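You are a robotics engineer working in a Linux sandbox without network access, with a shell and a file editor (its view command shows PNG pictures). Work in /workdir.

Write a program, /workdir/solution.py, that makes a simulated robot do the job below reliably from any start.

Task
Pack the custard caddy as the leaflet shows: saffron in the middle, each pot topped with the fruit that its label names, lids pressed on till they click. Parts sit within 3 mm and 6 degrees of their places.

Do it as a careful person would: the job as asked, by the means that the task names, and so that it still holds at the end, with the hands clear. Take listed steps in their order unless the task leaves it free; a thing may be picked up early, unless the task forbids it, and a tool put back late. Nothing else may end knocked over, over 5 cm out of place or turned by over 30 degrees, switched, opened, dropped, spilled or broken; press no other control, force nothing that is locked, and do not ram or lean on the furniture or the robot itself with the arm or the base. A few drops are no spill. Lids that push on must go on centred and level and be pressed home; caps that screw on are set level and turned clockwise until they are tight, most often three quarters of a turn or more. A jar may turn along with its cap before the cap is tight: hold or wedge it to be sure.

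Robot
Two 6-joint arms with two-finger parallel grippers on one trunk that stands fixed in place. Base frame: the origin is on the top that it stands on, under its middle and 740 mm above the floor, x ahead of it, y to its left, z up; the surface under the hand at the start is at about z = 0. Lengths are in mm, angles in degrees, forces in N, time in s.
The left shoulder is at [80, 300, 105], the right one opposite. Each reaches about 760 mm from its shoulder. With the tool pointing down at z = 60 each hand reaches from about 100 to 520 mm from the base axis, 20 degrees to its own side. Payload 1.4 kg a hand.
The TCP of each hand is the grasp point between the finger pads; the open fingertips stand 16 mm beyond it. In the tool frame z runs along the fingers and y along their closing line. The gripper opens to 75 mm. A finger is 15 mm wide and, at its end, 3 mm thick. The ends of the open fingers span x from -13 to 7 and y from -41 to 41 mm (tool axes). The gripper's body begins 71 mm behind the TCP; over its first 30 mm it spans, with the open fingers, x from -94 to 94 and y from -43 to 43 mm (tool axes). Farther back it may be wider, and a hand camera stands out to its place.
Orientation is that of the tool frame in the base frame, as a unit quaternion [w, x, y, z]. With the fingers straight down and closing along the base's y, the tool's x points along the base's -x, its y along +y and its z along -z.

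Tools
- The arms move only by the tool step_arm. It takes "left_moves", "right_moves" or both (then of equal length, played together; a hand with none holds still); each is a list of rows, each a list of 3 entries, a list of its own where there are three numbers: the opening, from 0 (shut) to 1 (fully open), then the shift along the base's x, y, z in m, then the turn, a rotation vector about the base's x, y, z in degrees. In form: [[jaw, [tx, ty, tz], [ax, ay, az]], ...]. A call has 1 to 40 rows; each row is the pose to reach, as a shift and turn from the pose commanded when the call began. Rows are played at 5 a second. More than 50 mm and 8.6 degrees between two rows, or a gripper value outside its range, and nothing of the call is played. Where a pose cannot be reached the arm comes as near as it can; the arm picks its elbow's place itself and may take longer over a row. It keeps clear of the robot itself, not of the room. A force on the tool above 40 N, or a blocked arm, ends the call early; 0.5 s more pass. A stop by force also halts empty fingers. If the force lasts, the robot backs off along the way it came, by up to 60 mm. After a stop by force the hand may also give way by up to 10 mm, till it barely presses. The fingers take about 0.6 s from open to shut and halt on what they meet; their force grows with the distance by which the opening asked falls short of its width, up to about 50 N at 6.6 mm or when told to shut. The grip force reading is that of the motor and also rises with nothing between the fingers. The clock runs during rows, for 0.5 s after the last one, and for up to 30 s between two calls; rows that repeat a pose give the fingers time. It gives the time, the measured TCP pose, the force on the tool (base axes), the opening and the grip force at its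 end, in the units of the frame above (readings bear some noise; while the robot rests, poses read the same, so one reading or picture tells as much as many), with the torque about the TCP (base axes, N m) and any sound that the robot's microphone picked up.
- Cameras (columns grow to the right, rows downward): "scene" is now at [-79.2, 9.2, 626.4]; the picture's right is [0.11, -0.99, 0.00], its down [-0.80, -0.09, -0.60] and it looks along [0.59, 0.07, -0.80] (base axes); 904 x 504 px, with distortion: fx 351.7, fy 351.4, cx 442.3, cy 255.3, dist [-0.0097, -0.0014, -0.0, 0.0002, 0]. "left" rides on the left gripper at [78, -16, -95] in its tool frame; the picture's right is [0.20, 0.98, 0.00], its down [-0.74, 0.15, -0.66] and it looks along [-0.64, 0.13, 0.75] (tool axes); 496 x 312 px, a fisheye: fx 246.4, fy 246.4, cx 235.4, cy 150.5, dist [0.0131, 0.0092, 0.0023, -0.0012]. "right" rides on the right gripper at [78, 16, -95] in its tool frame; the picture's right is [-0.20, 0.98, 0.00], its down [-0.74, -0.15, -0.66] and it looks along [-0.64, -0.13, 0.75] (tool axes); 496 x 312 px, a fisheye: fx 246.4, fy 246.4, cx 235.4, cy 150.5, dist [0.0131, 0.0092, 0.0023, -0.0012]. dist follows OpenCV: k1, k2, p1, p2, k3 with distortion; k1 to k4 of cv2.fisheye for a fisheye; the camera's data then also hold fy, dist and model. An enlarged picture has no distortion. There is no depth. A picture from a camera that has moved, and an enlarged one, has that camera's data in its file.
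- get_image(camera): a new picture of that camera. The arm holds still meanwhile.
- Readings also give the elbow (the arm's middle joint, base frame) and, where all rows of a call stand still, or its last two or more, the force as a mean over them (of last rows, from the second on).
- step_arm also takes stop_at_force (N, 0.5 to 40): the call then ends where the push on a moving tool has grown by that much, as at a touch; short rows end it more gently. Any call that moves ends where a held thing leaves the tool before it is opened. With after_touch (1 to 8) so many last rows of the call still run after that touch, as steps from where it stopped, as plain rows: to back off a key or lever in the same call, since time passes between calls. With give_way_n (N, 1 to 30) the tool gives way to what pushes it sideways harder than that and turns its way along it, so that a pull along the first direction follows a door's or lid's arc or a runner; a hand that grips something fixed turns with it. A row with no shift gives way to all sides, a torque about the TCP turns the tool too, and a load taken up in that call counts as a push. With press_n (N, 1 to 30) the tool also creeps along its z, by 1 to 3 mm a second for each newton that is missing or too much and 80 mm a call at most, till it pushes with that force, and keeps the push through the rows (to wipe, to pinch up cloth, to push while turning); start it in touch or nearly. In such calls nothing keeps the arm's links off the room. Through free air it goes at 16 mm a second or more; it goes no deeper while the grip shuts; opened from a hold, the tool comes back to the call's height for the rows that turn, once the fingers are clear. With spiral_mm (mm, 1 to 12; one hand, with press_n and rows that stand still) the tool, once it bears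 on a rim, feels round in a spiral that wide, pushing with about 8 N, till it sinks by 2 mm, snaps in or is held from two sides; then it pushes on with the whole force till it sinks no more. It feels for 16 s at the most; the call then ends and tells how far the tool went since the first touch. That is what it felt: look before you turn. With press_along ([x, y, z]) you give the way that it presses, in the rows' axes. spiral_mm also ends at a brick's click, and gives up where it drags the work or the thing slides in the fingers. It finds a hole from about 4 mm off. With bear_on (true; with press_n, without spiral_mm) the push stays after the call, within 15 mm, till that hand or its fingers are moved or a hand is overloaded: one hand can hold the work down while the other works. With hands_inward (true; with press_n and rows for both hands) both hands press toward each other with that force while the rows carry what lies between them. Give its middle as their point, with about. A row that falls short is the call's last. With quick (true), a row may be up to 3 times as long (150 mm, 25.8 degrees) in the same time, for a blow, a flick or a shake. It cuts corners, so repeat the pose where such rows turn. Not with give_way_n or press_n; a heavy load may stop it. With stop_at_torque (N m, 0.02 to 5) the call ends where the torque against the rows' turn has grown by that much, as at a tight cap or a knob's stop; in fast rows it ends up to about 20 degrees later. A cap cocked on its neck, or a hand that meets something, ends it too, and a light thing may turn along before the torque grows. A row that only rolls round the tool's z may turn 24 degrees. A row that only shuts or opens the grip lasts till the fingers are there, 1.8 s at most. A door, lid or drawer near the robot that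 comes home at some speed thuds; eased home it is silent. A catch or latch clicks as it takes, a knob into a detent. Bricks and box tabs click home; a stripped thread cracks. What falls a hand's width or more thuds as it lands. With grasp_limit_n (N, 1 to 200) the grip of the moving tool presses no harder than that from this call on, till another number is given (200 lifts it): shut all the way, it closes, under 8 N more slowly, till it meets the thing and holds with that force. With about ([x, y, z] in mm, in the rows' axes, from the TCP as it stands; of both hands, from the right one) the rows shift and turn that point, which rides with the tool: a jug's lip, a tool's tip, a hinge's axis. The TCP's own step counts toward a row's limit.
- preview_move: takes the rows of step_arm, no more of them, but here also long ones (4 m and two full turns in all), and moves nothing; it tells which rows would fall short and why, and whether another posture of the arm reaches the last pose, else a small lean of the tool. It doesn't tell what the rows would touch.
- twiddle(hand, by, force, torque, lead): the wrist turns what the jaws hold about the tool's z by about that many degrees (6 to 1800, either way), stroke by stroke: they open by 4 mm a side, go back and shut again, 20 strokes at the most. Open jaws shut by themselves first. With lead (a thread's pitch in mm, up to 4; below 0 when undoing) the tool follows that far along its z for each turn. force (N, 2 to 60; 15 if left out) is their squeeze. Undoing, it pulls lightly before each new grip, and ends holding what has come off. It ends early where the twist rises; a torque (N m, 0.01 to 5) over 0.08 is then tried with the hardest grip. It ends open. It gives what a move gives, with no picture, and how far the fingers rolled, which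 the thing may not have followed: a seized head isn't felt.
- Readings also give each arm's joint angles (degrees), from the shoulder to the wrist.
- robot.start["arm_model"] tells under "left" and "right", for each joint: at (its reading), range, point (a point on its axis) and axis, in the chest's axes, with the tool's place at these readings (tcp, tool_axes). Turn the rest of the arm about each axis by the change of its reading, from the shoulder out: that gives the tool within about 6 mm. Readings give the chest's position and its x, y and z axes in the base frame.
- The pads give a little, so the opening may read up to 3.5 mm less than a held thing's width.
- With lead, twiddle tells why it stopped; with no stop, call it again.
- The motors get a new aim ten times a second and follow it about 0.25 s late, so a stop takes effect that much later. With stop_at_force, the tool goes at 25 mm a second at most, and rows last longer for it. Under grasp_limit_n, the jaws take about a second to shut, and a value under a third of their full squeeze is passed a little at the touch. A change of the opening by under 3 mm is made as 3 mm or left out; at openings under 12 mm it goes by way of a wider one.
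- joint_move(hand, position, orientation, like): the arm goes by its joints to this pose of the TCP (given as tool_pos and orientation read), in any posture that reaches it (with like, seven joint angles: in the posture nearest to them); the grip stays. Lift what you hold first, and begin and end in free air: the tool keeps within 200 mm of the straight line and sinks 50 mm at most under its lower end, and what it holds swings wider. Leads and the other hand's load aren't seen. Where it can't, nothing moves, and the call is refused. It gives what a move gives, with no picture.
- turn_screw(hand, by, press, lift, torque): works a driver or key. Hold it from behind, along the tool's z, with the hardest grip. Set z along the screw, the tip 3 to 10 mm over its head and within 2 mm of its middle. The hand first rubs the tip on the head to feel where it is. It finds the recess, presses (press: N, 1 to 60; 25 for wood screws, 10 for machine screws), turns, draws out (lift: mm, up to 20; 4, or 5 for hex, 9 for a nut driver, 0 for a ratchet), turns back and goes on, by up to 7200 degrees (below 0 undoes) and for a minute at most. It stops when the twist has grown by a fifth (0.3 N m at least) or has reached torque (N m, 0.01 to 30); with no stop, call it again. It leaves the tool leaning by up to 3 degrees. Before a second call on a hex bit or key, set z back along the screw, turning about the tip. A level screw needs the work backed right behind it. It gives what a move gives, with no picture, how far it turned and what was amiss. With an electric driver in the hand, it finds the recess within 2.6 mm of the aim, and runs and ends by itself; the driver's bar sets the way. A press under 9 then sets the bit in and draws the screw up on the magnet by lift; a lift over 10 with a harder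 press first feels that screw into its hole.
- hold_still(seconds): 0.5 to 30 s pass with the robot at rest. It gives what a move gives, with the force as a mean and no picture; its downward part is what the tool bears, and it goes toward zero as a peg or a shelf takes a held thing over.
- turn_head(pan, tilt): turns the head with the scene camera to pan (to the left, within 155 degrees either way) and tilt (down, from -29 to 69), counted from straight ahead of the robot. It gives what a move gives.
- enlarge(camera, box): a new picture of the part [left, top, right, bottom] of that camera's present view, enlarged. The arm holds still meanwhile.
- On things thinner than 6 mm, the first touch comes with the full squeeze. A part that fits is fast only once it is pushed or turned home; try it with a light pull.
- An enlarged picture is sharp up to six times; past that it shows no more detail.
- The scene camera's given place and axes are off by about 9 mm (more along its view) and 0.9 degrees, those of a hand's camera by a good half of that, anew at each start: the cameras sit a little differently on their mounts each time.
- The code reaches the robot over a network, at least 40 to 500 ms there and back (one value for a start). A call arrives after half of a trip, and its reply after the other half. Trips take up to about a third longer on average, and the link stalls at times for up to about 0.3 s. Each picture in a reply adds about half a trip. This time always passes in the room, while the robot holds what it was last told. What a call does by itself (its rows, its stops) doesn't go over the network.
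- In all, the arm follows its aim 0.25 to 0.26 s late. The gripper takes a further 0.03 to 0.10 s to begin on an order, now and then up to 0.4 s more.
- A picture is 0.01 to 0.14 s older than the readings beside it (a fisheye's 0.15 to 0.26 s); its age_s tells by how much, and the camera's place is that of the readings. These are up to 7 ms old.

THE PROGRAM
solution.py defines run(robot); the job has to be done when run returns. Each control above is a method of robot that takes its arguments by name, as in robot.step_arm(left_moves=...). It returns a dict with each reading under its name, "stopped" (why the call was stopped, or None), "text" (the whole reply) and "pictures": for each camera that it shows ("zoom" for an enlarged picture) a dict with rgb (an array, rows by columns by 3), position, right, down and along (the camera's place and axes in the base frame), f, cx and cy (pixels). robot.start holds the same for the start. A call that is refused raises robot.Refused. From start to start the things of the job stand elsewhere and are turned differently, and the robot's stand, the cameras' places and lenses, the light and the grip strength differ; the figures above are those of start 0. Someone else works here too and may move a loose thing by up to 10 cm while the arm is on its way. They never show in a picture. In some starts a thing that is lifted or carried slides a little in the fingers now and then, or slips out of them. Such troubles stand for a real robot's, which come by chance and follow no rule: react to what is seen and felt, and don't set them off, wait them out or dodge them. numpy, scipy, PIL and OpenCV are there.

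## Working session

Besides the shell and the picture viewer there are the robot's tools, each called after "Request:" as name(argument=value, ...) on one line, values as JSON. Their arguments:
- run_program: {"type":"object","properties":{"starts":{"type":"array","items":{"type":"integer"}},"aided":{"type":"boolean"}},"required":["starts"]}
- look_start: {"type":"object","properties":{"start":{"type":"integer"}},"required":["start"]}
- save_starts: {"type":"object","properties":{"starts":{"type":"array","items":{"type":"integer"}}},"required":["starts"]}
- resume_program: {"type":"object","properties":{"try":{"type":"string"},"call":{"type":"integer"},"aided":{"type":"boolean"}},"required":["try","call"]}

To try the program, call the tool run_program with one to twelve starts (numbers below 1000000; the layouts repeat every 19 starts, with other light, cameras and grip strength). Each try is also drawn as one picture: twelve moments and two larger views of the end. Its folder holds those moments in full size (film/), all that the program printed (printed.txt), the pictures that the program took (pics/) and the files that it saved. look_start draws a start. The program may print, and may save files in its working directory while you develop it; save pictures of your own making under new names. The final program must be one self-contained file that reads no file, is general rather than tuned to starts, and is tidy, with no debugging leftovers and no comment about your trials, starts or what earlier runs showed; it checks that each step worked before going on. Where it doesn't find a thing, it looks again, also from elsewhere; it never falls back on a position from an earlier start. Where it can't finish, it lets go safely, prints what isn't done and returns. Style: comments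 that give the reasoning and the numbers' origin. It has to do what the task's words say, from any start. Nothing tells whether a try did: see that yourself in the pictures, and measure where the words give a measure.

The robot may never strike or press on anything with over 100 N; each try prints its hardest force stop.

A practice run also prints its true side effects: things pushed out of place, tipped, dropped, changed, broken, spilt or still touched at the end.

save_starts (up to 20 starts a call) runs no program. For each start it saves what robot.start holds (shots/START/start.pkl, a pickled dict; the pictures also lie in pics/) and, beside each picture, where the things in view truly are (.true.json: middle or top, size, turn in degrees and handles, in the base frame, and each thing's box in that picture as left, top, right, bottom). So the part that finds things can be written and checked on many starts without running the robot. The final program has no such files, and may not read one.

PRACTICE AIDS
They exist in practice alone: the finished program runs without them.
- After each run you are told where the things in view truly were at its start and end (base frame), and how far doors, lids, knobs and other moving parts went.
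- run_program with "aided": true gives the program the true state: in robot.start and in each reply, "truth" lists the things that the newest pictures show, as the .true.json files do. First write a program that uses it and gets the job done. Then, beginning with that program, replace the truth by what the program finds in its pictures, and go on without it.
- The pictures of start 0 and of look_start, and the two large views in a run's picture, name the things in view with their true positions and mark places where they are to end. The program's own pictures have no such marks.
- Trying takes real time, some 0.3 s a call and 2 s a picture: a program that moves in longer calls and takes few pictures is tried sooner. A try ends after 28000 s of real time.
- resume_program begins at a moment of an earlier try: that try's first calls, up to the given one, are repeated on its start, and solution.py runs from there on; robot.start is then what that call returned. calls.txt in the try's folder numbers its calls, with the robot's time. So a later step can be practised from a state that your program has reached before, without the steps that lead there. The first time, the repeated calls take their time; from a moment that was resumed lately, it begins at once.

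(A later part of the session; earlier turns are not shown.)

```bash
cd /workdir; cat src/40_shapes.py src/50_robot.py src/60_room.py
```

```text
# ---------------------------------------------------------------------------
# The shapes. Sizes and colour changes were measured in enlarged pictures from
# several sides. `detail` (mm) is the step at which a shape's edges are sampled.
# ---------------------------------------------------------------------------

CADDY_TOP, WELL_FLOOR = 28.7, 11.2
# Heights in a pot: the custard, the shoulder on which the lid comes to sit, and the rim.
CUSTARD_TOP, SHOULDER, RIM = 43.3, 45.3, 53.0
# Each label's well (mm from the middle well) and its ink's colour against the wood.
WELLS = {"apple": (-50, 50), "banana": (50, 50), "strawberry": (-50, -50), "grape": (50, -50)}
INKS = {"apple": (-0.38, -0.35, 0.25), "banana": (0.09, 0.0, 0.55),
        "strawberry": (-0.59, 0.5, -0.1), "grape": (-0.65, 0.2, -0.4)}


class Caddy:
    """Origin: on the table under the middle well; the labels read along x."""

    name, detail, doubt = "caddy", 0.5, 0.0
    solid = Prism((-100, -105, 0), (100, 100, CADDY_TOP),
                  hollows=[bore(18.55, WELL_FLOOR)] + [bore(28.55, WELL_FLOOR, *xy) for xy in WELLS.values()])

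    def __init__(self, filled=()):
        rows = [rectangle(-100, 100, -105, 100, CADDY_TOP, 12, any_change(0.2))]
        if "tin" not in filled:
            rows.append(arc(18.55, 26.8, brighter(0.25), count=20))
        for name, (x, y) in WELLS.items():
            ink, middle = np.array(INKS[name]), 61 * np.sign(x)
            rows.append(rectangle(middle - 30.85, middle + 30.85, y - 50.85, y - 34.15, 29.2, 6, -ink))
            # The yellow ring differs from the wood in hue alone, which the cameras smear.
            if name != "banana":
                rows.append(arc(33.4, 29, brighter(-0.7 * ink[0]), count=28, centre=(x, y)))
                rows.append(arc(31.2, 29, brighter(0.7 * ink[0]), count=28, centre=(x, y)))
            if name not in filled:
                rows.append(arc(28.55, 26.8, brighter(0.25), count=28, centre=(x, y)))
        self.rows = np.vstack(rows)

    def edges(self, eye):
        return self.rows


class Fingers:
    """The dark outline of the fingers as their own camera sees it; origin: the TCP."""

    detail, doubt = 0.2, 0.0
    # x, y beyond half the opening, z
    INNER = np.array([[-45.3, 1.8, -30], [-6.7, -0.1, 14.6], [5, 0.3, 16.4]])
    OUTER = np.array([[6.2, 2.9, 14], [6.15, 4.9, 3], [6.35, 7.5, -12], [7.1, 16.6, -35]])
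    CORNERS = np.array([[-7, 0, 16], [6, 0, 16.5], [6, 3, 16], [-7, 3, 15], [6.4, 7.5, -12],
                        [8, 0, -12], [-30, 0, -12], [-30, 7.5, -12], [-70, 2, -60], [11, 2, -60],
                        [11, 30, -60], [-70, 30, -60]])

    def __init__(self, opening):
        rows, self.solids = [], []
        for side in (-1, 1):
            def placed(points):
                return (points + Y * opening / 2) * [1, side, 1]
            for nodes, counts, across in ((self.INNER, (16, 10), -side), (self.OUTER, (8, 6, 8), side)):
                nodes = placed(nodes)
                rows += [line(a, b, across * Y, n, brighter(0.5))
                         for a, b, n in zip(nodes, nodes[1:], counts)]
            self.solids += [placed(self.CORNERS[:8]), placed(self.CORNERS[4:])]
        self.rows = np.vstack(rows)

    def edges(self, eye):
        return self.rows


class Board:
    name, solid = "board", Prism((-130, -120, 0), (130, 120, 10))


class Leaflet:
    """Origin: the middle of its foot, z running up the card, which leans back."""

    name, lean, solid = "leaflet", 17 * DEG, Prism((0, -215, 0), (12, 215, 300))


class Post:
    """The robot's own middle column, which carries the head."""

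    name, solid = "post", Prism((-120, -50, 0), (40, 50, 700))


class Plate:
    """What an arm is bolted on, with the margin that the robot itself keeps from it."""

    name, solid = "plate", Prism((-70, -125, 0), (75, 125, 56))


class Part:
    """A loose thing. Origin: the middle of its underside when it sits as in the caddy.

    `rests` are the attitudes in which it can lie on a flat top. A part that `spins` looks the
    same at any turn about its z. One that `rolls` is too round to show a tilt; it is taken as it lies.
    """

    def __init__(self, name, hull, rests, spins=False, rolls=False, detail=0.25, doubt=0.008, hollows=()):
        self.name, self.hull, self.spins, self.rolls = name, hull, spins, rolls
        self.detail, self.doubt = detail, doubt
        self.rests = np.concatenate([np.reshape(R, (-1, 3, 3)) for R in rests])
        self.solid = Prism(hull.cloud.min(0), hull.cloud.max(0), spins or rolls, hollows)

    def edges(self, eye):
        return self.hull.edges(eye)

    def leeway(self, T, shift, turn, axes=np.eye(3)):
        """The freedom for fitting it near this pose, less the turns that don't show."""
        own = np.diag([not self.rolls, not self.rolls, not self.spins])
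        turns = T[:3, :3] @ own @ T[:3, :3].T @ (axes * turn) * DEG
        directions, sizes, _ = np.linalg.svd(turns)
        return np.hstack([freedom(shift, 0, axes),
                          freedom(0, np.round(sizes / DEG, 3), directions, T[:3, :3] @ self.solid.middle)])

    def lying_leeway(self, T, shift, turn, height=2.0):
        """The same for a part at rest, which is level unless it is taken to lean on something."""
        slant = np.arccos(np.clip(self.rests[:, 2] @ T[2, :3], -1, 1)).min()
        tilt = turn if slant > 5 * DEG else 1.0
        return self.leeway(T, (shift, shift, height), (tilt, tilt, turn))


class Tin(Part):
    """A gold ring runs round the top of its cap."""

    def edges(self, eye):
        return np.vstack([self.hull.edges(eye), arc(16.3, 38.6, any_change(0.4), count=36),
                          arc(17.2, 38.6, any_change(0.4), count=36)])


class Pot(Part):
    """The clear wall hardly shows: the edges are the custard's, and the rim's two sides."""

    CUSTARD = Convex(turned((26.7, 4.3), (26.7, 42.4)), lambda c, n: (-0.1, 0.1, 0.55), 48)

    def edges(self, eye):
        return np.vstack([self.CUSTARD.edges(eye), arc(26.7, 42.4, brighter(-0.12), eye, (0, 70), 40),
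                          arc(24.6, 52.9, brighter(-0.15), eye, (0, 75), 40),
                          arc(25.4, 52.9, any_change(0.25), eye, (95, 180), 40),
                          arc(28.1, 45.3, any_change(0.2), eye, (0, 80), 30)])


class Lid(Part):
    """A clear dome on a frosted skirt.

    From afar the skirt's top shows as a bright ring. From near all its edges show, but the
    hand's shadow may darken any of its faces.
    """

    def edges(self, eye):
        if norm(eye) > 450:
            skirt = [arc(26.6, 8.1, brighter(0.25), count=56), arc(29.55, 8.1, brighter(-0.17), count=40)]
        else:
            faint = any_change(0.15)
            skirt = [arc(26.6, 8.1, faint), arc(29.55, 8.1, faint),
                     arc(26.6, 0, faint, eye, (115, 180)), arc(29.55, 0, any_change(0.25), eye, (0, 70))]
        return np.vstack([self.hull.edges(eye), *skirt])


class Squeezed:
    """A soft part as it looks when pressed to a share of its width along an axis of its own."""

    def __init__(self, part, axis, share):
        self.part, self.detail, self.doubt = part, part.detail, 0.02
        self.strain = np.eye(3) + (share - 1) * np.outer(axis, axis)

    def edges(self, eye):
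        middle = self.part.solid.middle
        rows = self.part.edges(middle + np.linalg.solve(self.strain, eye - middle))
        return edge_rows(middle + (rows[:, POINT] - middle) @ self.strain, rows[:, ALONG] @ self.strain,
                         rows[:, ACROSS], rows[:, CHANGE])


def yaws(count, R=np.eye(3), span=360):
    return rot_about(UP, np.arange(count) * span * DEG / count) @ R


def wedge(radius, angle, half_length, long_radius, skin, flesh):
    """A piece of an ellipsoid with cut ends. It lies on a cut face, its skin toward +y."""
    x, swing = grid(np.linspace(-half_length, half_length, 13), np.linspace(0, angle, 9))
    r = radius * np.sqrt(1 - (x / long_radius) ** 2)
    cloud = np.vstack([np.stack([x, r * np.cos(swing), r * np.sin(swing)], 1), [-half_length * X, half_length * X]])
    cuts = np.array([X, -X, -UP, [0, -np.sin(angle), np.cos(angle)]])
    return Convex(cloud - Y * radius / 2,
                  lambda c, n: np.where((n @ cuts.T).max(1, keepdims=True) > 0.999, flesh, skin), 80)


def berry():
    """The strawberry's radius is a cubic in the direction; its tip points along +x."""
    x, y, z = BALL.T
    radius = (14.49 - 0.09 * x - 0.23 * y - 0.35 * z + 0.59 * x * y - 0.14 * x * z - 0.5 * y * z
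              + x * x * (0.86 + 0.64 * x - 1.1 * y + 0.54 * z) - 1.76 * x * y * z
              + y * y * (1.16 - 1.83 * x + 1.39 * y + 0.74 * z))
    return BALL * radius[:, None] + 14.5 * UP


BALL = turned(*[(np.sin(a), np.cos(a)) for a in np.linspace(0.01, np.pi - 0.01, 15)], count=28)
UPRIGHT, ON_SIDE, UPSIDE_DOWN = rot_about(X, np.array([0, 90, 180]) * DEG)
POT = Pot("pot", Convex(turned((28.1, 0), (28.1, SHOULDER), (25.4, RIM)), lambda c, n: (-0.1, 0.16, 0.7), 40),
          [UPRIGHT, yaws(12, ON_SIDE), UPSIDE_DOWN], spins=True, hollows=[bore(23.6, CUSTARD_TOP)])
LID = Lid("lid", Convex(turned((29.55, 0), (29.44, 25), (26.8, 33), (23.5, 39), (20.6, 42.1)),
                        lambda c, n: any_change(-0.2), 40), [UPRIGHT, yaws(12, ON_SIDE), UPSIDE_DOWN], spins=True)
TIN = Tin("tin", Convex(turned((17.4, 0), (18.05, 29.6), (18.03, 38.4)), lambda c, n: np.where(
    c[:, 2:] > 29.6, (-1.0, 0.9, 0.14), (-0.45, 0.3, 1.1)), 90),
    [UPRIGHT, yaws(12, ON_SIDE), UPSIDE_DOWN], spins=True)
BANANA = Part("banana", Convex(turned((12.9, 0), (14.4, 2), (14.4, 14.3), (12.9, 16.3)), lambda c, n: np.where(
    abs(n[:, 2:]) > 0.99, (0.15, 0.06, 0.32), (-0.1, 0.09, 0.42)), 70),
    [UPRIGHT, yaws(6, ON_SIDE, 180)], spins=True, doubt=0.015)
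GRAPE = Part("grape", Convex(BALL * (12.2, 11.1, 11) + 11 * UP, lambda c, n: (-1.1, 0.5, -0.12), 50),
             [yaws(4, span=180)], rolls=True)
STRAWBERRY = Part("strawberry", Convex(berry(), lambda c, n: (-1.3, 0.95, 0.0), 70), [yaws(12)],
                  rolls=True, detail=0.4, doubt=0.025)
APPLE = Part("apple", wedge(23.8, 64.5 * DEG, 17.9, 24.6, (-0.7, 0.7, 0.36), (-0.1, 0.06, 0.3)), [yaws(12)])
LEMON = Part("lemon", wedge(24, 58 * DEG, 25, 31, (-0.3, 0.1, 1.2), (-0.35, 0.0, 0.5)), [yaws(12)])


# ---------------------------------------------------------------------------
# The robot's controls, in terms of true poses.
# ---------------------------------------------------------------------------

FULL_OPENING = 75.0
# Row lengths, a row lasting 0.2 s: well under the limits of 50 mm and 8.6 degrees.
FREE_PACE, CARRY_PACE, SLOW_PACE = (36.0, 7 * DEG), (20.0, 4 * DEG), (7.0, 2 * DEG)
# How far each joint trails its command when crept to and fro, less a fifth against overshoot.
FRICTION = np.array([0.12, 0.4, 0.4, 0.28, 0.2, 0.12]) * DEG
# Joint angles that draw an arm up and out of the scene camera's view of the table.
REST = {"left": np.array([20, -25, -10, 80, 0, 0]) * DEG,
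        "right": np.array([-20, -25, -10, 80, 0, 0]) * DEG}


def camera_pose(picture):
    axes = np.stack([picture["right"], picture["down"], picture["along"]], 1)
    return pose(Rotation.from_matrix(axes).as_matrix(), picture["position"])


def tool_reading(reply, side):
    w, x, y, z = reply[side + "_orientation"]
    return pose(Rotation.from_quat([x, y, z, w]).as_matrix(), reply[side + "_tool_pos"])


class Lens:
    """Takes enlarged pictures of given points with one of the cameras."""

    def __init__(self, robot, name):
        given = robot.start["pictures"][name]
        self.robot, self.name, self.fisheye = robot, name, given.get("model") == "fisheye"
        self.f, self.centre = given["f"], np.array([given["cx"], given["cy"]])
        self.size = np.array(np.shape(given["rgb"])[1::-1])

    def pixels(self, camera, points):
        """Where points lie in the plain picture; its slight distortion doesn't matter here."""
        local = place_of(inv(camera), points)
        if self.fisheye:
            angle = np.arctan2(norm(local[..., :2]), local[..., 2])
            return self.centre + self.f * angle[..., None] * unit(local[..., :2])
        return self.centre + self.f * local[..., :2] / np.maximum(local[..., 2:], 1.0)

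    def sees(self, camera, points):
        pixels = self.pixels(camera, points)
        return np.all((pixels > 0) & (pixels < self.size), -1)

    def enlarge(self, low, high):
        low = np.clip(low, 0, self.size - 40)
        box = [float(v) for v in (*low, *np.clip(high, low + 40, self.size))]
        return self.robot.enlarge(camera=self.name, box=box)["pictures"]["zoom"]

    def picture(self, camera, points):
        pixels = self.pixels(camera, points)
        return self.enlarge(pixels.min(0), pixels.max(0))


def straight(A, B):
    """Poses from A to B, close enough together to stand for the line."""
    step = step_between(A, B)
    count = 2 + int(max(norm(step[:3]) / 8, norm(step[3:]) / (2 * DEG)))
    return moved(A, np.linspace(0, 1, count)[:, None] * step)


class Arm:
    """One arm, its gripper and its camera.

    Every move is given as a change from the last reading. The command's lead over the reading
    is thereby carried along, and nothing has to be known about it after a stop.
    """

    def __init__(self, robot, side):
        self.robot, self.side, self.lens = robot, side, Lens(robot, side)
        mount = inv(tool_reading(robot.start, side)) @ camera_pose(robot.start["pictures"][side])
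        self.model = ArmModel(side, mount)
        self.jaw, self.lead = FULL_OPENING, 0 * FRICTION
        self.calibrated, self.load = False, None
        self.note(robot.start)

    def note(self, reply):
        self.reply = reply
        self.q = self.model.joints_read(tool_reading(reply, self.side))
        self.opening = reply[self.side + "_gripper_width"]

    @property
    def tool(self):
        return self.model.tool_at(self.q)

    @property
    def camera(self):
        return self.tool @ self.model.mount

    def send(self, steps, **options):
        """Plays rows; true if they ran to their end."""
        rows = [[float(self.jaw / FULL_OPENING), (s[:3] / 1000).tolist(), (s[3:] / DEG).tolist()]
                for s in steps]
        self.note(self.robot.step_arm(**{self.side + "_moves": rows}, **options))
        return not self.reply["stopped"]

    def play(self, rows, **options):
        """Goes through rows of joint readings, each joint led by its friction's width."""
        leads = [self.lead]
        for change in np.diff(np.vstack([self.q, rows]), axis=0):
            leads.append(np.clip(leads[-1] + 3 * change, -FRICTION, FRICTION))
        aims = self.model.reading_at(np.vstack([self.q, rows]) + leads)
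        # Twenty rows turn the tool by less than half a turn, which a rotation vector can hold.
        # The last one is repeated, so that the arm is at rest for readings and pictures.
        for k in range(0, len(rows), 20):
            part = aims[k + 1:k + 21]
            if not self.send(step_between(aims[k], np.concatenate([part, part[-1:]])), **options):
                self.lead = 0 * FRICTION
                return False
        self.lead = np.clip(leads[-1] + rows[-1] - self.q, -FRICTION, FRICTION)
        return True

    def follow(self, joints, pace, **options):
        """Goes along a path of joint readings, starting and ending softly."""
        joints = np.vstack([self.q, joints])
        poses = self.model.reading_at(joints)
        steps = step_between(poses[:-1], poses[1:])
        length = np.cumsum(np.maximum(norm(steps[:, :3]) / pace[0], norm(steps[:, 3:]) / pace[1]))
        count = int(np.ceil(length[-1])) + 1
        speeds = np.r_[0.5, np.ones(max(count - 2, 0)), 0.5]
        at = np.cumsum(speeds) / speeds.sum() * length[-1]
        return self.play(np.stack([np.interp(at, np.r_[0, length], q) for q in joints.T], 1), **options)

    def glide(self, tool, pace=SLOW_PACE, **options):
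        """Moves the tool along a straight line."""
        return self.follow(self.model.joints_for(straight(self.tool, tool)[1:]), pace, **options)

    def miss(self, tool):
        """How far the tool is from a pose, a degree counting as a millimetre."""
        step = step_between(self.tool, tool)
        return max(norm(step[:3]), norm(step[3:]) / DEG)

    def settle(self, tool, within, tries=4):
        """Corrects in free air until the reading agrees; each move errs anew by about 1 mm."""
        for _ in range(tries):
            if self.miss(tool) < within or not self.glide(tool):
                break

    def rise(self, height):
        """Goes straight up, or as nearly so as the joints allow."""
        joints = self.model.joints_for(straight(self.tool, shifted(self.tool, height * UP))[1:])
        low, high = np.minimum(JOINT_LOW - 2 * DEG, self.q), np.maximum(JOINT_HIGH + 2 * DEG, self.q)
        return self.follow(np.clip(joints, low, high), SLOW_PACE)

    def set_jaw(self, opening, **options):
        self.jaw = float(np.clip(opening, 0, FULL_OPENING))
        self.send(np.zeros((3, 6)), **options)

    def look(self, points):
        """A View of these points with the fingers marked as hidden."""
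        picture = self.lens.picture(self.camera, points)
        # The camera's place is given more finely than the tool's own reading.
        self.q = self.model.joints_read(camera_pose(picture) @ inv(self.model.given_mount))
        view = View(picture, self.camera)
        for solid in Fingers(self.opening).solids:
            view.hide(place_of(self.tool, solid), 1.0)
        return view


# ---------------------------------------------------------------------------
# What is known to stand on the table, and ways through it.
# ---------------------------------------------------------------------------

TRAVEL_MARGIN = 16.0


class Thing:
    def __init__(self, shape, T):
        self.shape, self.pose = shape, T

    @property
    def middle(self):
        return place_of(self.pose, self.shape.solid.middle)

    @property
    def cloud(self):
        return place_of(self.pose, self.shape.solid.cloud)


ROBOT_PARTS = [Thing(Post, pose())] + [Thing(Plate, pose(p=foot)) for foot in FOOT.values()]


def clearance(tools, points, things):
    """For each tool pose, the least distance of its points from the table and the things."""
    world = place_of(tools, points)
    least = world[..., 2].min(-1)
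    for thing in things:
        # Only points within 40 mm of a thing's bounds are worth measuring; more is ample anyway.
        cloud = thing.cloud
        near = np.all((world > cloud.min(0) - 40) & (world < cloud.max(0) + 40), -1)
        distance = np.full(near.shape, 40.0)
        distance[near] = thing.shape.solid.distance(place_of(inv(thing.pose), world[near]))
        least = np.minimum(least, distance.min(-1))
    return least


def own_room(model, tools, points):
    """How far the hand's points stay from its upper arm, whose axis the robot keeps 50 mm from."""
    link = model.foot @ link_poses(model.joints_for(tools))[1]
    local = place_of(inv(link) @ tools, points) - JOINT_AT[1]
    local[..., 2] -= np.clip(local[..., 2], 0, UPPER_ARM)
    return norm(local).min(-1) - 50


def way_between(model, start, goal, points, things):
    """The lowest path of joint readings that keeps a margin, and the margin that it keeps."""
    ends = model.tool_at(np.array([start, goal]))
    wanted = min(TRAVEL_MARGIN, clearance(ends, points, things).min() - 1)
    best = None
    for rise in (None, 0, 15, 30, 50, 75, 110, 150):
        stations = [start, goal]
        if rise is not None:
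            heights = ends[:, 2, 3]
            raised = shifted(ends, UP * (heights.max() + rise - heights)[:, None])
            stations[1:1] = np.clip(model.joints_for(raised), JOINT_LOW, JOINT_HIGH)
        path = np.vstack([np.linspace(a, b, 2 + int(abs(b - a).max() / (2 * DEG)))[1:]
                          for a, b in zip(stations, stations[1:])])
        margin = clearance(model.tool_at(path), points, things).min()
        if best is None or margin > best[1]:
            best = path, margin
        if margin >= wanted:
            break
    return best


def outlooks(model, point, distances):
    """Tool poses within reach from which the hand's camera faces a point."""
    azimuth = np.arctan2(*(point - model.foot[:3, 3])[1::-1])
    heading, lean, roll, distance = grid(np.arange(-90, 91, 22.5) * DEG + azimuth, np.arange(-30, 41, 14) * DEG,
                                         np.array([-24, 0, 24]) * DEG, distances)
    tools = pose(tool_axes(heading, lean) @ rot_about(X, roll))
    cameras = tools @ model.mount
    tools[:, :3, 3] = point - distance[:, None] * cameras[:, :3, 2] - cameras[:, :3, 3]
    tools = tools[model.slack(tools) > 2 * DEG]
    return tools[own_room(model, tools, hand_points(FULL_OPENING, model.mount)) > 10]
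```

```bash
cd /workdir; cat src/70_survey.py src/80_plan.py
```

```text
# ---------------------------------------------------------------------------
# Finding everything with the scene camera. Its enlarged pictures are redrawn as
# one view straight down from the same eye, in which the table has one scale.
# ---------------------------------------------------------------------------

# The stretch of table that the arms can reach, and a little more (far left and near right).
TABLE = np.array([[640.0, 700, 0], [90, -700, 0]])
MAP_SCALE = 1.5
LOOKING_DOWN = np.stack([-Y, -X, -UP], 1)


def top_view(pictures, camera):
    eye = camera[:3, 3]
    cx, cy = MAP_SCALE * (TABLE[0] - eye)[1::-1]
    size = tuple(int(v) for v in MAP_SCALE * (TABLE[0] - TABLE[1])[1::-1])
    top = np.array([[MAP_SCALE * eye[2], 0, cx], [0, MAP_SCALE * eye[2], cy], [0, 0, 1]])
    rgb = np.zeros((size[1], size[0], 3), np.uint8)
    for p in pictures:
        lens = np.array([[p["f"], 0, p["cx"]], [0, p["f"], p["cy"]], [0, 0, 1]])
        cv2.warpPerspective(np.asarray(p["rgb"]), top @ LOOKING_DOWN.T @ camera[:3, :3] @ np.linalg.inv(lens),
                            size, rgb, borderMode=cv2.BORDER_TRANSPARENT)
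    view = View({"rgb": rgb, "f": top[0, 0], "cx": cx, "cy": cy}, pose(LOOKING_DOWN, eye))
    view.hidden[rgb.max(2) == 0] = 1
    return view


def against_table(view):
    """Each pixel's colour, counted against the white of the table."""
    colours = view.colours(1.5)
    return colours - np.median(colours[::5, ::5][view.hidden[::5, ::5] == 0], 0)


def disc(radius):
    return cv2.getStructuringElement(cv2.MORPH_ELLIPSE, (2 * int(radius) + 1,) * 2)


def coloured(view):
    """Deep shadows can be as yellow as 0.2; the apple's flesh in full light has only 0.17."""
    light, red, yellow = cv2.split(against_table(view))
    mask = (red > 0.17) | (yellow > np.clip(0.15 - 0.25 * light, 0.11, 0.25))
    return (mask & (view.hidden == 0)).astype(np.uint8)


def custard_map(view):
    light, red, yellow = cv2.split(against_table(view))
    return 0.6 * ((yellow > 0.35) & (red < 0.5)).astype(np.float32)


def lid_map(view):
    """The lids are bluer than what lies around them, by about 0.1."""
    blue = -against_table(view)[..., 1:].sum(2)
    around = np.clip(128 + 400 * blue, 0, 255).astype(np.uint8)
    around[cv2.dilate(coloured(view) | view.hidden, disc(4)) > 0] = 128
    return np.clip((blue - (cv2.medianBlur(around, 181) - np.float32(128)) / 400) / 0.06, -0.3, 1)


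def caddy_guesses(view):
    """The four ways in which the caddy could fill the largest solid patch of colour."""
    # The median closes the gaps that the lettering leaves.
    mask = cv2.medianBlur(coloured(view), 41)
    depth = cv2.distanceTransform(np.pad(mask, 1), cv2.DIST_L2, 5)[1:-1, 1:-1]
    if depth.max() < 70 * MAP_SCALE:
        raise Trouble("the caddy isn't in view")
    # The patch's core is free of the smaller things that touch it in the picture.
    count, labels = cv2.connectedComponents((depth > 0.55 * depth.max()).astype(np.uint8))
    pixels = np.argwhere(labels == labels.flat[np.argmax(depth)])[:, ::-1]
    centre, _, angle = cv2.minAreaRect(view.point_at_height(pixels, 0.7 * CADDY_TOP)[:, :2].astype(np.float32))
    return standing(*centre, 0, (angle + np.arange(4) * 90) * DEG)


def straight_edges(view, z, yaw_range):
    """For each yaw: a frame, and maps of the edges along its y and along its x at height z.

    A map's cell [i, j] lies at (2 i, 2 j) mm in the frame.
    """
    grey = view.colours(1.5)[..., 0].copy()
    plain = 1 - cv2.dilate(coloured(view) | view.hidden, disc(5)).astype(np.float32)
    cells = np.stack(np.meshgrid(np.arange(0.0, 700, 2), np.arange(0.0, 1400, 2), 0.0, indexing="ij"), -1)[:, :, 0]
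    for yaw in yaw_range:
        frame = standing(*TABLE.mean(0)[:2], z, yaw) @ pose(p=(-350, -700, 0))
        at = view.project(place_of(frame, cells)).astype(np.float32)
        level = cv2.remap(grey, at, None, cv2.INTER_LINEAR, borderMode=cv2.BORDER_REPLICATE)
        free = cv2.remap(plain, at, None, cv2.INTER_LINEAR)
        # Sharp lines count, soft shadows and grain don't: bends of the brightness, averaged along them.
        yield frame, *(free * np.tanh(abs(cv2.blur(cv2.Sobel(level, -1, *order, ksize=1), run)) / 0.04)
                       for order, run in (((0, 2), (7, 1)), ((2, 0), (1, 7))))


def find_leaflet(view, caddy):
    """The card's foot is the longest straight line behind the caddy."""
    best = (0.0, None)
    for frame, lines, _ in straight_edges(view, 0, np.arange(-14, 14.1, 0.7) * DEG):
        lines = cv2.blur(lines, (int(Leaflet.solid.half[1]), 1), borderType=cv2.BORDER_CONSTANT)
        lines[:int(place_of(inv(frame), caddy[:3, 3])[0] + 110) // 2] = 0
        i, j = np.unravel_index(np.argmax(lines), lines.shape)
        if lines[i, j] > best[0]:
            best = lines[i, j], frame @ pose(rot_about(Y, Leaflet.lean), (2 * i, 2 * j, 0))
    return [Thing(Leaflet, best[1])] if best[0] > 0.4 else []


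def find_boards(view):
    """The boards are as white as the table; their four sides are sought together."""
    long, short = (int(h) for h in Board.solid.half[:2])
    found = []
    for frame, along_y, along_x in straight_edges(view, 7, np.arange(-16, 16.1, 1) * DEG):
        along_y, along_x = cv2.dilate(along_y, np.ones((3, 1))), cv2.dilate(along_x, np.ones((1, 3)))
        along_y, along_x = cv2.blur(along_y, (long, 1)), cv2.blur(along_x, (1, short))
        total = sum(np.roll(along_y, k * short // 2, 0) + np.roll(along_x, k * long // 2, 1) for k in (-1, 1)) / 4
        for _ in range(2):
            i, j = np.unravel_index(np.argmax(total), total.shape)
            found.append((total[i, j], frame @ standing(2 * i, 2 * j, -7, 90 * DEG)))
            total[:, max(j - long, 0):j + long] = 0
    boards = []
    for score, T in sorted(found, key=lambda f: -f[0]):
        if score > 0.3 and len(boards) < 2 and all(norm(b.middle - T[:3, 3]) > 240 for b in boards):
            boards.append(Thing(Board, T))
    return boards


def lift_needed(part, T, supports):
    """How far a part must rise to lie on the table and the given boxes, not in or over them."""
    points = place_of(T, part.hull.cloud)
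    floor = np.zeros(len(points))
    for thing in supports:
        solid = thing.shape.solid
        over = np.all(abs(place_of(inv(thing.pose), points) - solid.middle)[:, :2] < solid.half[:2] - 2, 1)
        floor[over] = np.maximum(floor[over], 2 * solid.half[2])
    return (floor - points[:, 2]).max()


def laid_down(part, T, eye, supports):
    """The pose slid along the line of sight until the part rests on something."""
    sight = eye - place_of(T, part.solid.middle)
    for _ in range(3):
        T = shifted(T, sight / sight[2] * lift_needed(part, T, supports))
    return T


def resting_guesses(part, view, point, supports, rests):
    """Poses that put a part on the line of sight to a point; at a board's edge it may lean."""
    middle, leans = view.point_at_height(view.project(point), part.solid.middle[2] + 5), [np.eye(3)]
    for thing in [] if part.rolls else supports:
        local = place_of(inv(thing.pose), middle) - thing.shape.solid.middle
        beyond = abs(local[:2]) - thing.shape.solid.half[:2]
        # The edge bears the part somewhere between its middle and its rim.
        slant = np.arcsin(min(2 * thing.shape.solid.half[2] / (1.6 * part.solid.half[0]), 0.6))
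        for k in np.flatnonzero((beyond > -12) & (beyond.max() < 2 * part.solid.half[0])):
            leans.append(rot(slant * np.sign(local[k]) * np.cross(UP, thing.pose[:3, k])))
    return np.array([laid_down(part, pose(lean @ R, middle - lean @ R @ part.solid.middle), view.eye, supports)
                     for lean in leans for R in rests])


def overlap(view, part, T, patch):
    """Intersection over union of a part's silhouette and a patch (a convex polygon of pixels)."""
    outline = cv2.convexHull(view.project(place_of(T, part.hull.cloud)).astype(np.float32))
    common = cv2.intersectConvexConvex(outline, patch)[0]
    return common / (cv2.contourArea(outline) + cv2.contourArea(patch) - common)


def likeness(view, tint, part, T):
    """How well the hues of the faces that show agree with the picture, from 0 to 1."""
    hull = part.hull
    sight = unit(place_of(inv(T), view.eye) - hull.centres)
    weights = hull.areas * np.maximum(np.sum(sight * hull.planes[:, :3], 1), 0)
    pixels = view.project(place_of(T, 0.85 * hull.centres + 0.15 * part.solid.middle))
    weights = weights * view.shows(pixels)
    seen = cv2.remap(tint, pixels[None].astype(np.float32), None, cv2.INTER_LINEAR)[0]
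    wanted = hull.colours[:, 1:]
    misfit = norm(seen - wanted) / (0.06 + 0.3 * norm(wanted))
    return weights @ np.exp(-0.5 * misfit ** 2) / (weights.sum() + 1e-9)


def find_large(part, count, view, evidence, supports):
    """Pots or lids: fitted at the peaks of a map, each hiding what it explains from the next.

    They are sought upright first, and only if some are missing in any attitude.
    """
    found, small = [], dict(dsize=None, fx=1 / 3, fy=1 / 3, interpolation=cv2.INTER_AREA)
    for rests, spots in ((part.rests[:1], 6), (part.rests[1:], 2)):
        left = evidence.copy()
        for _ in range(count + 6):
            smooth = cv2.GaussianBlur(cv2.resize(left * (view.hidden == 0), **small), (0, 0), 5 * MAP_SCALE)
            if len(found) == count or smooth.max() < 0.4:
                break
            peak = 3 * np.array(np.unravel_index(np.argmax(smooth), smooth.shape)[::-1]) + 1
            cv2.circle(left, peak.tolist(), int(18 * MAP_SCALE), 0, -1)
            guesses = resting_guesses(part, view, view.point_at_height(peak, 0), supports, rests)
            best = fit(part, shifted(guesses[:, None], ring(7, 0, spots)), view,
                       lambda T: part.lying_leeway(T, 5, 7))
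            if best.score > 0.47 and best.shown > 0.5:
                found.append(Thing(part, laid_down(part, best.pose, view.eye, supports)))
                view.hide(place_of(found[-1].pose, part.hull.cloud), 1.5)
    return found


def find_small(parts, view, supports):
    """Each patch of colour is tried as each part; the best matches are handed out first."""
    tint = against_table(view)[..., 1:].copy()
    mask = cv2.morphologyEx(coloured(view), cv2.MORPH_OPEN, disc(4 * MAP_SCALE))
    patches = [cv2.convexHull(c).astype(np.float32)
               for c in cv2.findContours(mask, cv2.RETR_EXTERNAL, cv2.CHAIN_APPROX_SIMPLE)[0]]
    matches = []
    for k, patch in enumerate(patches):
        moments = cv2.moments(patch)
        point = view.point_at_height(np.array([moments["m10"], moments["m01"]]) / moments["m00"], 0)
        for part in parts:
            def worth(T):
                return overlap(view, part, T, patch) * likeness(view, tint, part, T)
            guesses = sorted(resting_guesses(part, view, point, supports, part.rests), key=worth)[-5:]
            if worth(guesses[-1]) > 0.1:
                fits = [fit(part, T, view, part.lying_leeway(T, 3, 10)) for T in guesses]
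                matches += [(f.score * worth(f.pose), k, part, f.pose) for f in fits]
    found, used = [], set()
    for value, k, part, T in sorted(matches, key=lambda m: -m[0]):
        if value > 0.1 and not {k, part} & used:
            used |= {k, part}
            found.append(Thing(part, laid_down(part, T, view.eye, supports)))
    return found


class Head:
    """The scene camera. The head is turned once and stays so, and so its calibration holds.

    The caddy stands flat on the table and shows its pose to a fraction of a millimetre. The
    frame used from then on is the one in which it first stood where this camera saw it.
    """

    def __init__(self, robot):
        robot.turn_head(pan=0, tilt=56)
        self.lens = Lens(robot, "scene")
        self.camera = camera_pose(robot.get_image(camera="scene")["pictures"]["scene"])
        self.calibrated = False

    def tiles(self):
        """Eight enlargements that cover the table at about 2 pixels a millimetre."""
        pixels = self.lens.pixels(self.camera, block(TABLE[1] + 60 * Y, TABLE[0] - 60 * Y + 40 * UP, 2000))
        low, high = np.maximum(pixels.min(0), 0), np.minimum(pixels.max(0), self.lens.size)
        step = (high - low) / (4, 2)
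        return [self.lens.enlarge(low + step * k - 2, low + step * k + step + 2)
                for k in np.stack(grid(range(4), range(2)), 1)]

    def find_caddy(self, tiles, shape):
        view = top_view(tiles, self.camera)
        found = fit(shape, caddy_guesses(view), view, freedom((6, 6, 4), (0.5, 0.5, 3)), tries=2)
        if found.score < 0.4:
            raise Trouble("the caddy isn't in view")
        close = View(self.lens.picture(self.camera, place_of(found.pose, 1.1 * shape.solid.cloud)), self.camera)
        seen = fit(shape, found.pose, close, freedom(3, 0.7)).pose
        x, y, _ = close.point_at_height(close.project(seen[:3, 3]), 0)
        T = standing(x, y, 0, yaw_of(seen))
        if not self.calibrated:
            self.camera, self.calibrated = T @ inv(seen) @ self.camera, True
        return T


# ---------------------------------------------------------------------------
# Choosing a hand, a grip and where to set a part down. Costs have no unit; an
# easy carry costs about 4.
# ---------------------------------------------------------------------------

FINGERTIP = 16.5
# How far back from a grip the hand looks at a part, and how far it rises afterwards.
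LOOK_FAR, LOOK_NEAR, LIFT = 95.0, 48.0, 40.0
RELAY_COST = 9.0
HEADINGS, LEANS = np.arange(0, 360, 15), np.arange(-180, 180, 7.5)
# On the table a part may be let go this far from level (degrees): all of them then rock back.
TILTS = np.arange(-4, 5) * 7.5


def backed(tool, distance):
    return tool @ pose(p=-distance * UP)


def tilt_cost(degrees):
    return (degrees / 7.5) ** 2


def effort(model, tools, opening, things, taking=False, strict=True):
    """A cost for each tool pose, infinite where the hand can't work.

    It grows with the lean of the hand, with the slope of the closing line, near the joints'
    limits and near other things. The hand leaves straight up; when `taking` it comes in along
    its fingers. Plans are `strict`, which leaves a reserve for how the grip turns out.
    """
    shape, tools = tools.shape[:-2], tools.reshape(-1, 4, 4)
    cost = np.full(len(tools), np.inf)
    lean, slope = np.pi - tilt_of(tools), abs(np.arcsin(tools[:, 2, 1]))
    k = np.flatnonzero((lean < (53 if strict else 65) * DEG) & (slope < 37 * DEG))
    if len(k):
        way = [tools[k], shifted(tools[k], 20 * UP), shifted(tools[k], LIFT * UP)]
        way = np.array(way + [backed(tools[k], d) for d in (20, LOOK_NEAR, LOOK_FAR) if taking])
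        slack = model.slack(way).min(0) + (0 if strict else 3 * DEG)
        k, way, slack = k[slack > 0], way[:, slack > 0], slack[slack > 0]
    if len(k):
        points = hand_points(opening, model.mount)
        room = np.minimum(clearance(way, points, things), own_room(model, way, points)).min(0)
        cost[k] = np.where(room > (1.2 if strict else -1), (lean[k] / (24 * DEG)) ** 2 + (slope[k] / (12 * DEG)) ** 2
                           + 3 * np.exp(-slack / (7 * DEG)) + 8 * np.exp(-room / 3.5), np.inf)
    return cost.reshape(shape)


class Hold:
    """A way to hold a part, with its grips (tool poses in the part's frame) by heading and lean.

    The fingers close on `width` with `force`, around the point `height` up the part's axis,
    and their tips reach `reach` past it. They come in `spare` wider than the part, and open by
    `play` to let it go, `drop` above its seat.
    """

    def __init__(self, part, spare, raised, width, force, height, reach, play, drop, headings=HEADINGS):
        self.width, self.force, self.play, self.drop = width, force, play, drop
        self.opening, self.allowed = min(width + spare, FULL_OPENING), np.isin(HEADINGS, headings)
        axes = tool_axes(HEADINGS[:, None] * DEG, LEANS * DEG)
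        # From the side the part is gripped about its middle, from below as far past that.
        middle = part.solid.middle[2]
        point = (middle + (height + raised - middle) * np.cos(LEANS * DEG))[:, None] * UP
        self.grips = pose(axes, point - (FINGERTIP - reach) * axes[..., 2])

    def taking(self, model, T, things):
        cost = np.full(self.grips.shape[:2], np.inf)
        cost[self.allowed] = effort(model, T @ self.grips[self.allowed], self.opening, things, taking=True)
        return cost

    def leaving(self, model, goal, things):
        tools = shifted(goal.pose, self.drop * UP * goal.final) @ self.grips
        cost = effort(model, tools, self.width + self.play, things)
        if goal.any_spin:
            cost = np.broadcast_to(cost.min(0), cost.shape)
        if not goal.final:
            cost = np.min([np.roll(cost, round(tilt / 7.5), 1) + tilt_cost(tilt) for tilt in TILTS], 0)
        return cost


def holds(part, *sizes):
    """The usual hold first; then, for tight places, one with the fingers nearly shut and one higher up."""
    return [Hold(part, spare, raised, *sizes) for spare, raised in ((20, 0), (8, 0), (8, 3), (8, 6))]


# Fruit dents from 7 N on, and at 15 N a lid goes 3 mm out of round. The apple is taken by its
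# flat ends; opened that wide the fingers would wedge in the pot's mouth, so it is let go above it.
# Pots and tin are pushed a little past their seats, which the soft arm takes up.
#                     width, force, height, reach, play, drop
HOLDS = {TIN: holds(TIN, 36, 20, 33, 7, 12, -1.5),
         POT: holds(POT, 56, 20, 37, 12, 12, -1.5),
         LID: holds(LID, 59, 4, 16, 10, 10, 2),
         BANANA: holds(BANANA, 29, 1.5, 10, 4.5, 4.5, 1.5),
         GRAPE: holds(GRAPE, 23, 3, 11, 5.5, 7, 1),
         STRAWBERRY: holds(STRAWBERRY, 30, 3, 14.5, 5.5, 5, 1.5),
         APPLE: holds(APPLE, 36, 3, 11.5, 3, 6, 5, (90, 270))}


class Goal:
    """Where a part is to be left: its seat if `final`, else a stop on the way."""

    def __init__(self, T, any_spin, final=False):
        self.pose, self.any_spin, self.final = T, any_spin, final


class Move:
    """One carry; its cost includes that of the carries that have to follow."""

    def __init__(self, cost=np.inf, arm=None, hold=None, grip=None, goal=None):
        self.cost, self.arm, self.hold, self.grip, self.goal = cost, arm, hold, grip, goal

    def __lt__(self, other):
        return self.cost < other.cost


def free_spots(things, near):
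    """A few flat places with room for a part and a hand, the nearest first."""
    x, y = grid(np.arange(180.0, 481, 15), np.arange(-480.0, 481, 15))
    spots, room = np.stack([x, y, 0 * x], 1), np.full(len(x), np.inf)
    for thing in things:
        local = place_of(inv(thing.pose), spots + 5 * UP)
        if thing.shape is Board:
            beyond = (abs(local[:, :2]) - Board.solid.half[:2]).max(1)
            spots[beyond < 0, 2] = 2 * Board.solid.half[2]
            room = np.minimum(room, abs(beyond) + 20)
        else:
            room = np.minimum(room, thing.shape.solid.distance(local))
    chosen = []
    for k in np.argsort(norm(spots - near) + 3 * np.maximum(75 - room, 0)):
        if room[k] > 52 and len(chosen) < 6 and all(norm(spots[k] - s) > 90 for s in chosen):
            chosen.append(spots[k])
    return chosen


def resting(part, R, spot):
    """Poses with these attitudes that have the part's middle over a spot and its lowest point on it."""
    lowest = (R[..., 2, :] @ part.hull.cloud.T).min(-1)
    return pose(R, spot - R @ part.solid.middle * [1, 1, 0] - lowest[..., None] * UP)


def plan(arms, thing, hold, seat, things):
    """The best next Move that brings a thing to its seat, or nearer to that.

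    Set down on the way, a part can be stood up, turned, gripped anew or handed to the other
    arm. Where it can't be stood up at once, it is first laid on its side in a better direction.
    """
    part, options = thing.shape, []

    def offer(goal, further):
        options.append((goal, [further + hold.leaving(arm.model, goal, things) for arm in arms]))

    def taking(T):
        return [hold.taking(arm.model, T, things) for arm in arms]

    def best(costs):
        totals = [(a + b, arm, goal) for goal, leaving in options for a, b, arm in zip(costs, leaving, arms)]
        total, arm, goal = min(totals, key=lambda t: t[0].min())
        return Move(total.min(), arm, hold, hold.grips.reshape(-1, 4, 4)[np.argmin(total)], goal)

    first = taking(thing.pose)
    if np.min(first) == np.inf:
        return Move()
    offer(seat, 0.0)
    spots = free_spots(things, (thing.middle + 2 * seat.pose[:3, 3]) / 3)
    stages = [(UPRIGHT[None] if seat.any_spin else yaws(8), RELAY_COST + 3)]
    if tilt_of(thing.pose) > 45 * DEG:
        stages.append((yaws(8, ON_SIDE), np.inf))
    for attitudes, good_enough in stages:
        if best(first).cost < good_enough:
            break
        for stop in [T for spot in spots for T in resting(part, attitudes, spot)]:
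            further = RELAY_COST + best(taking(stop)).cost
            if further + 1 < best(first).cost:
                offer(Goal(stop, seat.any_spin), further)
    return best(first)


def way_to_leave(model, load, goal, things):
    """The pose in which to leave a held part at a goal, given how it sits in the fingers."""
    part, hold = load.thing.shape, load.hold
    spins = np.arange(0, 360, 5) if goal.any_spin else np.array([0] if goal.final else [-10, 0, 10])
    poses, more = goal.pose @ pose(rot_about(UP, spins * DEG)), 0.0
    if not goal.final:
        lowest = place_of(goal.pose, part.hull.cloud)[:, 2].min()
        spot = np.r_[place_of(goal.pose, part.solid.middle)[:2], lowest]
        closing = (poses @ inv(load.grasp))[:, :3, 1]
        poses = resting(part, rot(TILTS[:, None, None] * DEG * closing) @ poses[:, :3, :3], spot)
        more = tilt_cost(TILTS)[:, None]
    tools = shifted(poses, hold.drop * UP * goal.final) @ inv(load.grasp)
    cost = more + effort(model, tools, hold.width + hold.play, things, strict=False)
    return poses.reshape(-1, 4, 4)[np.argmin(cost)] if cost.min() < np.inf else None
```

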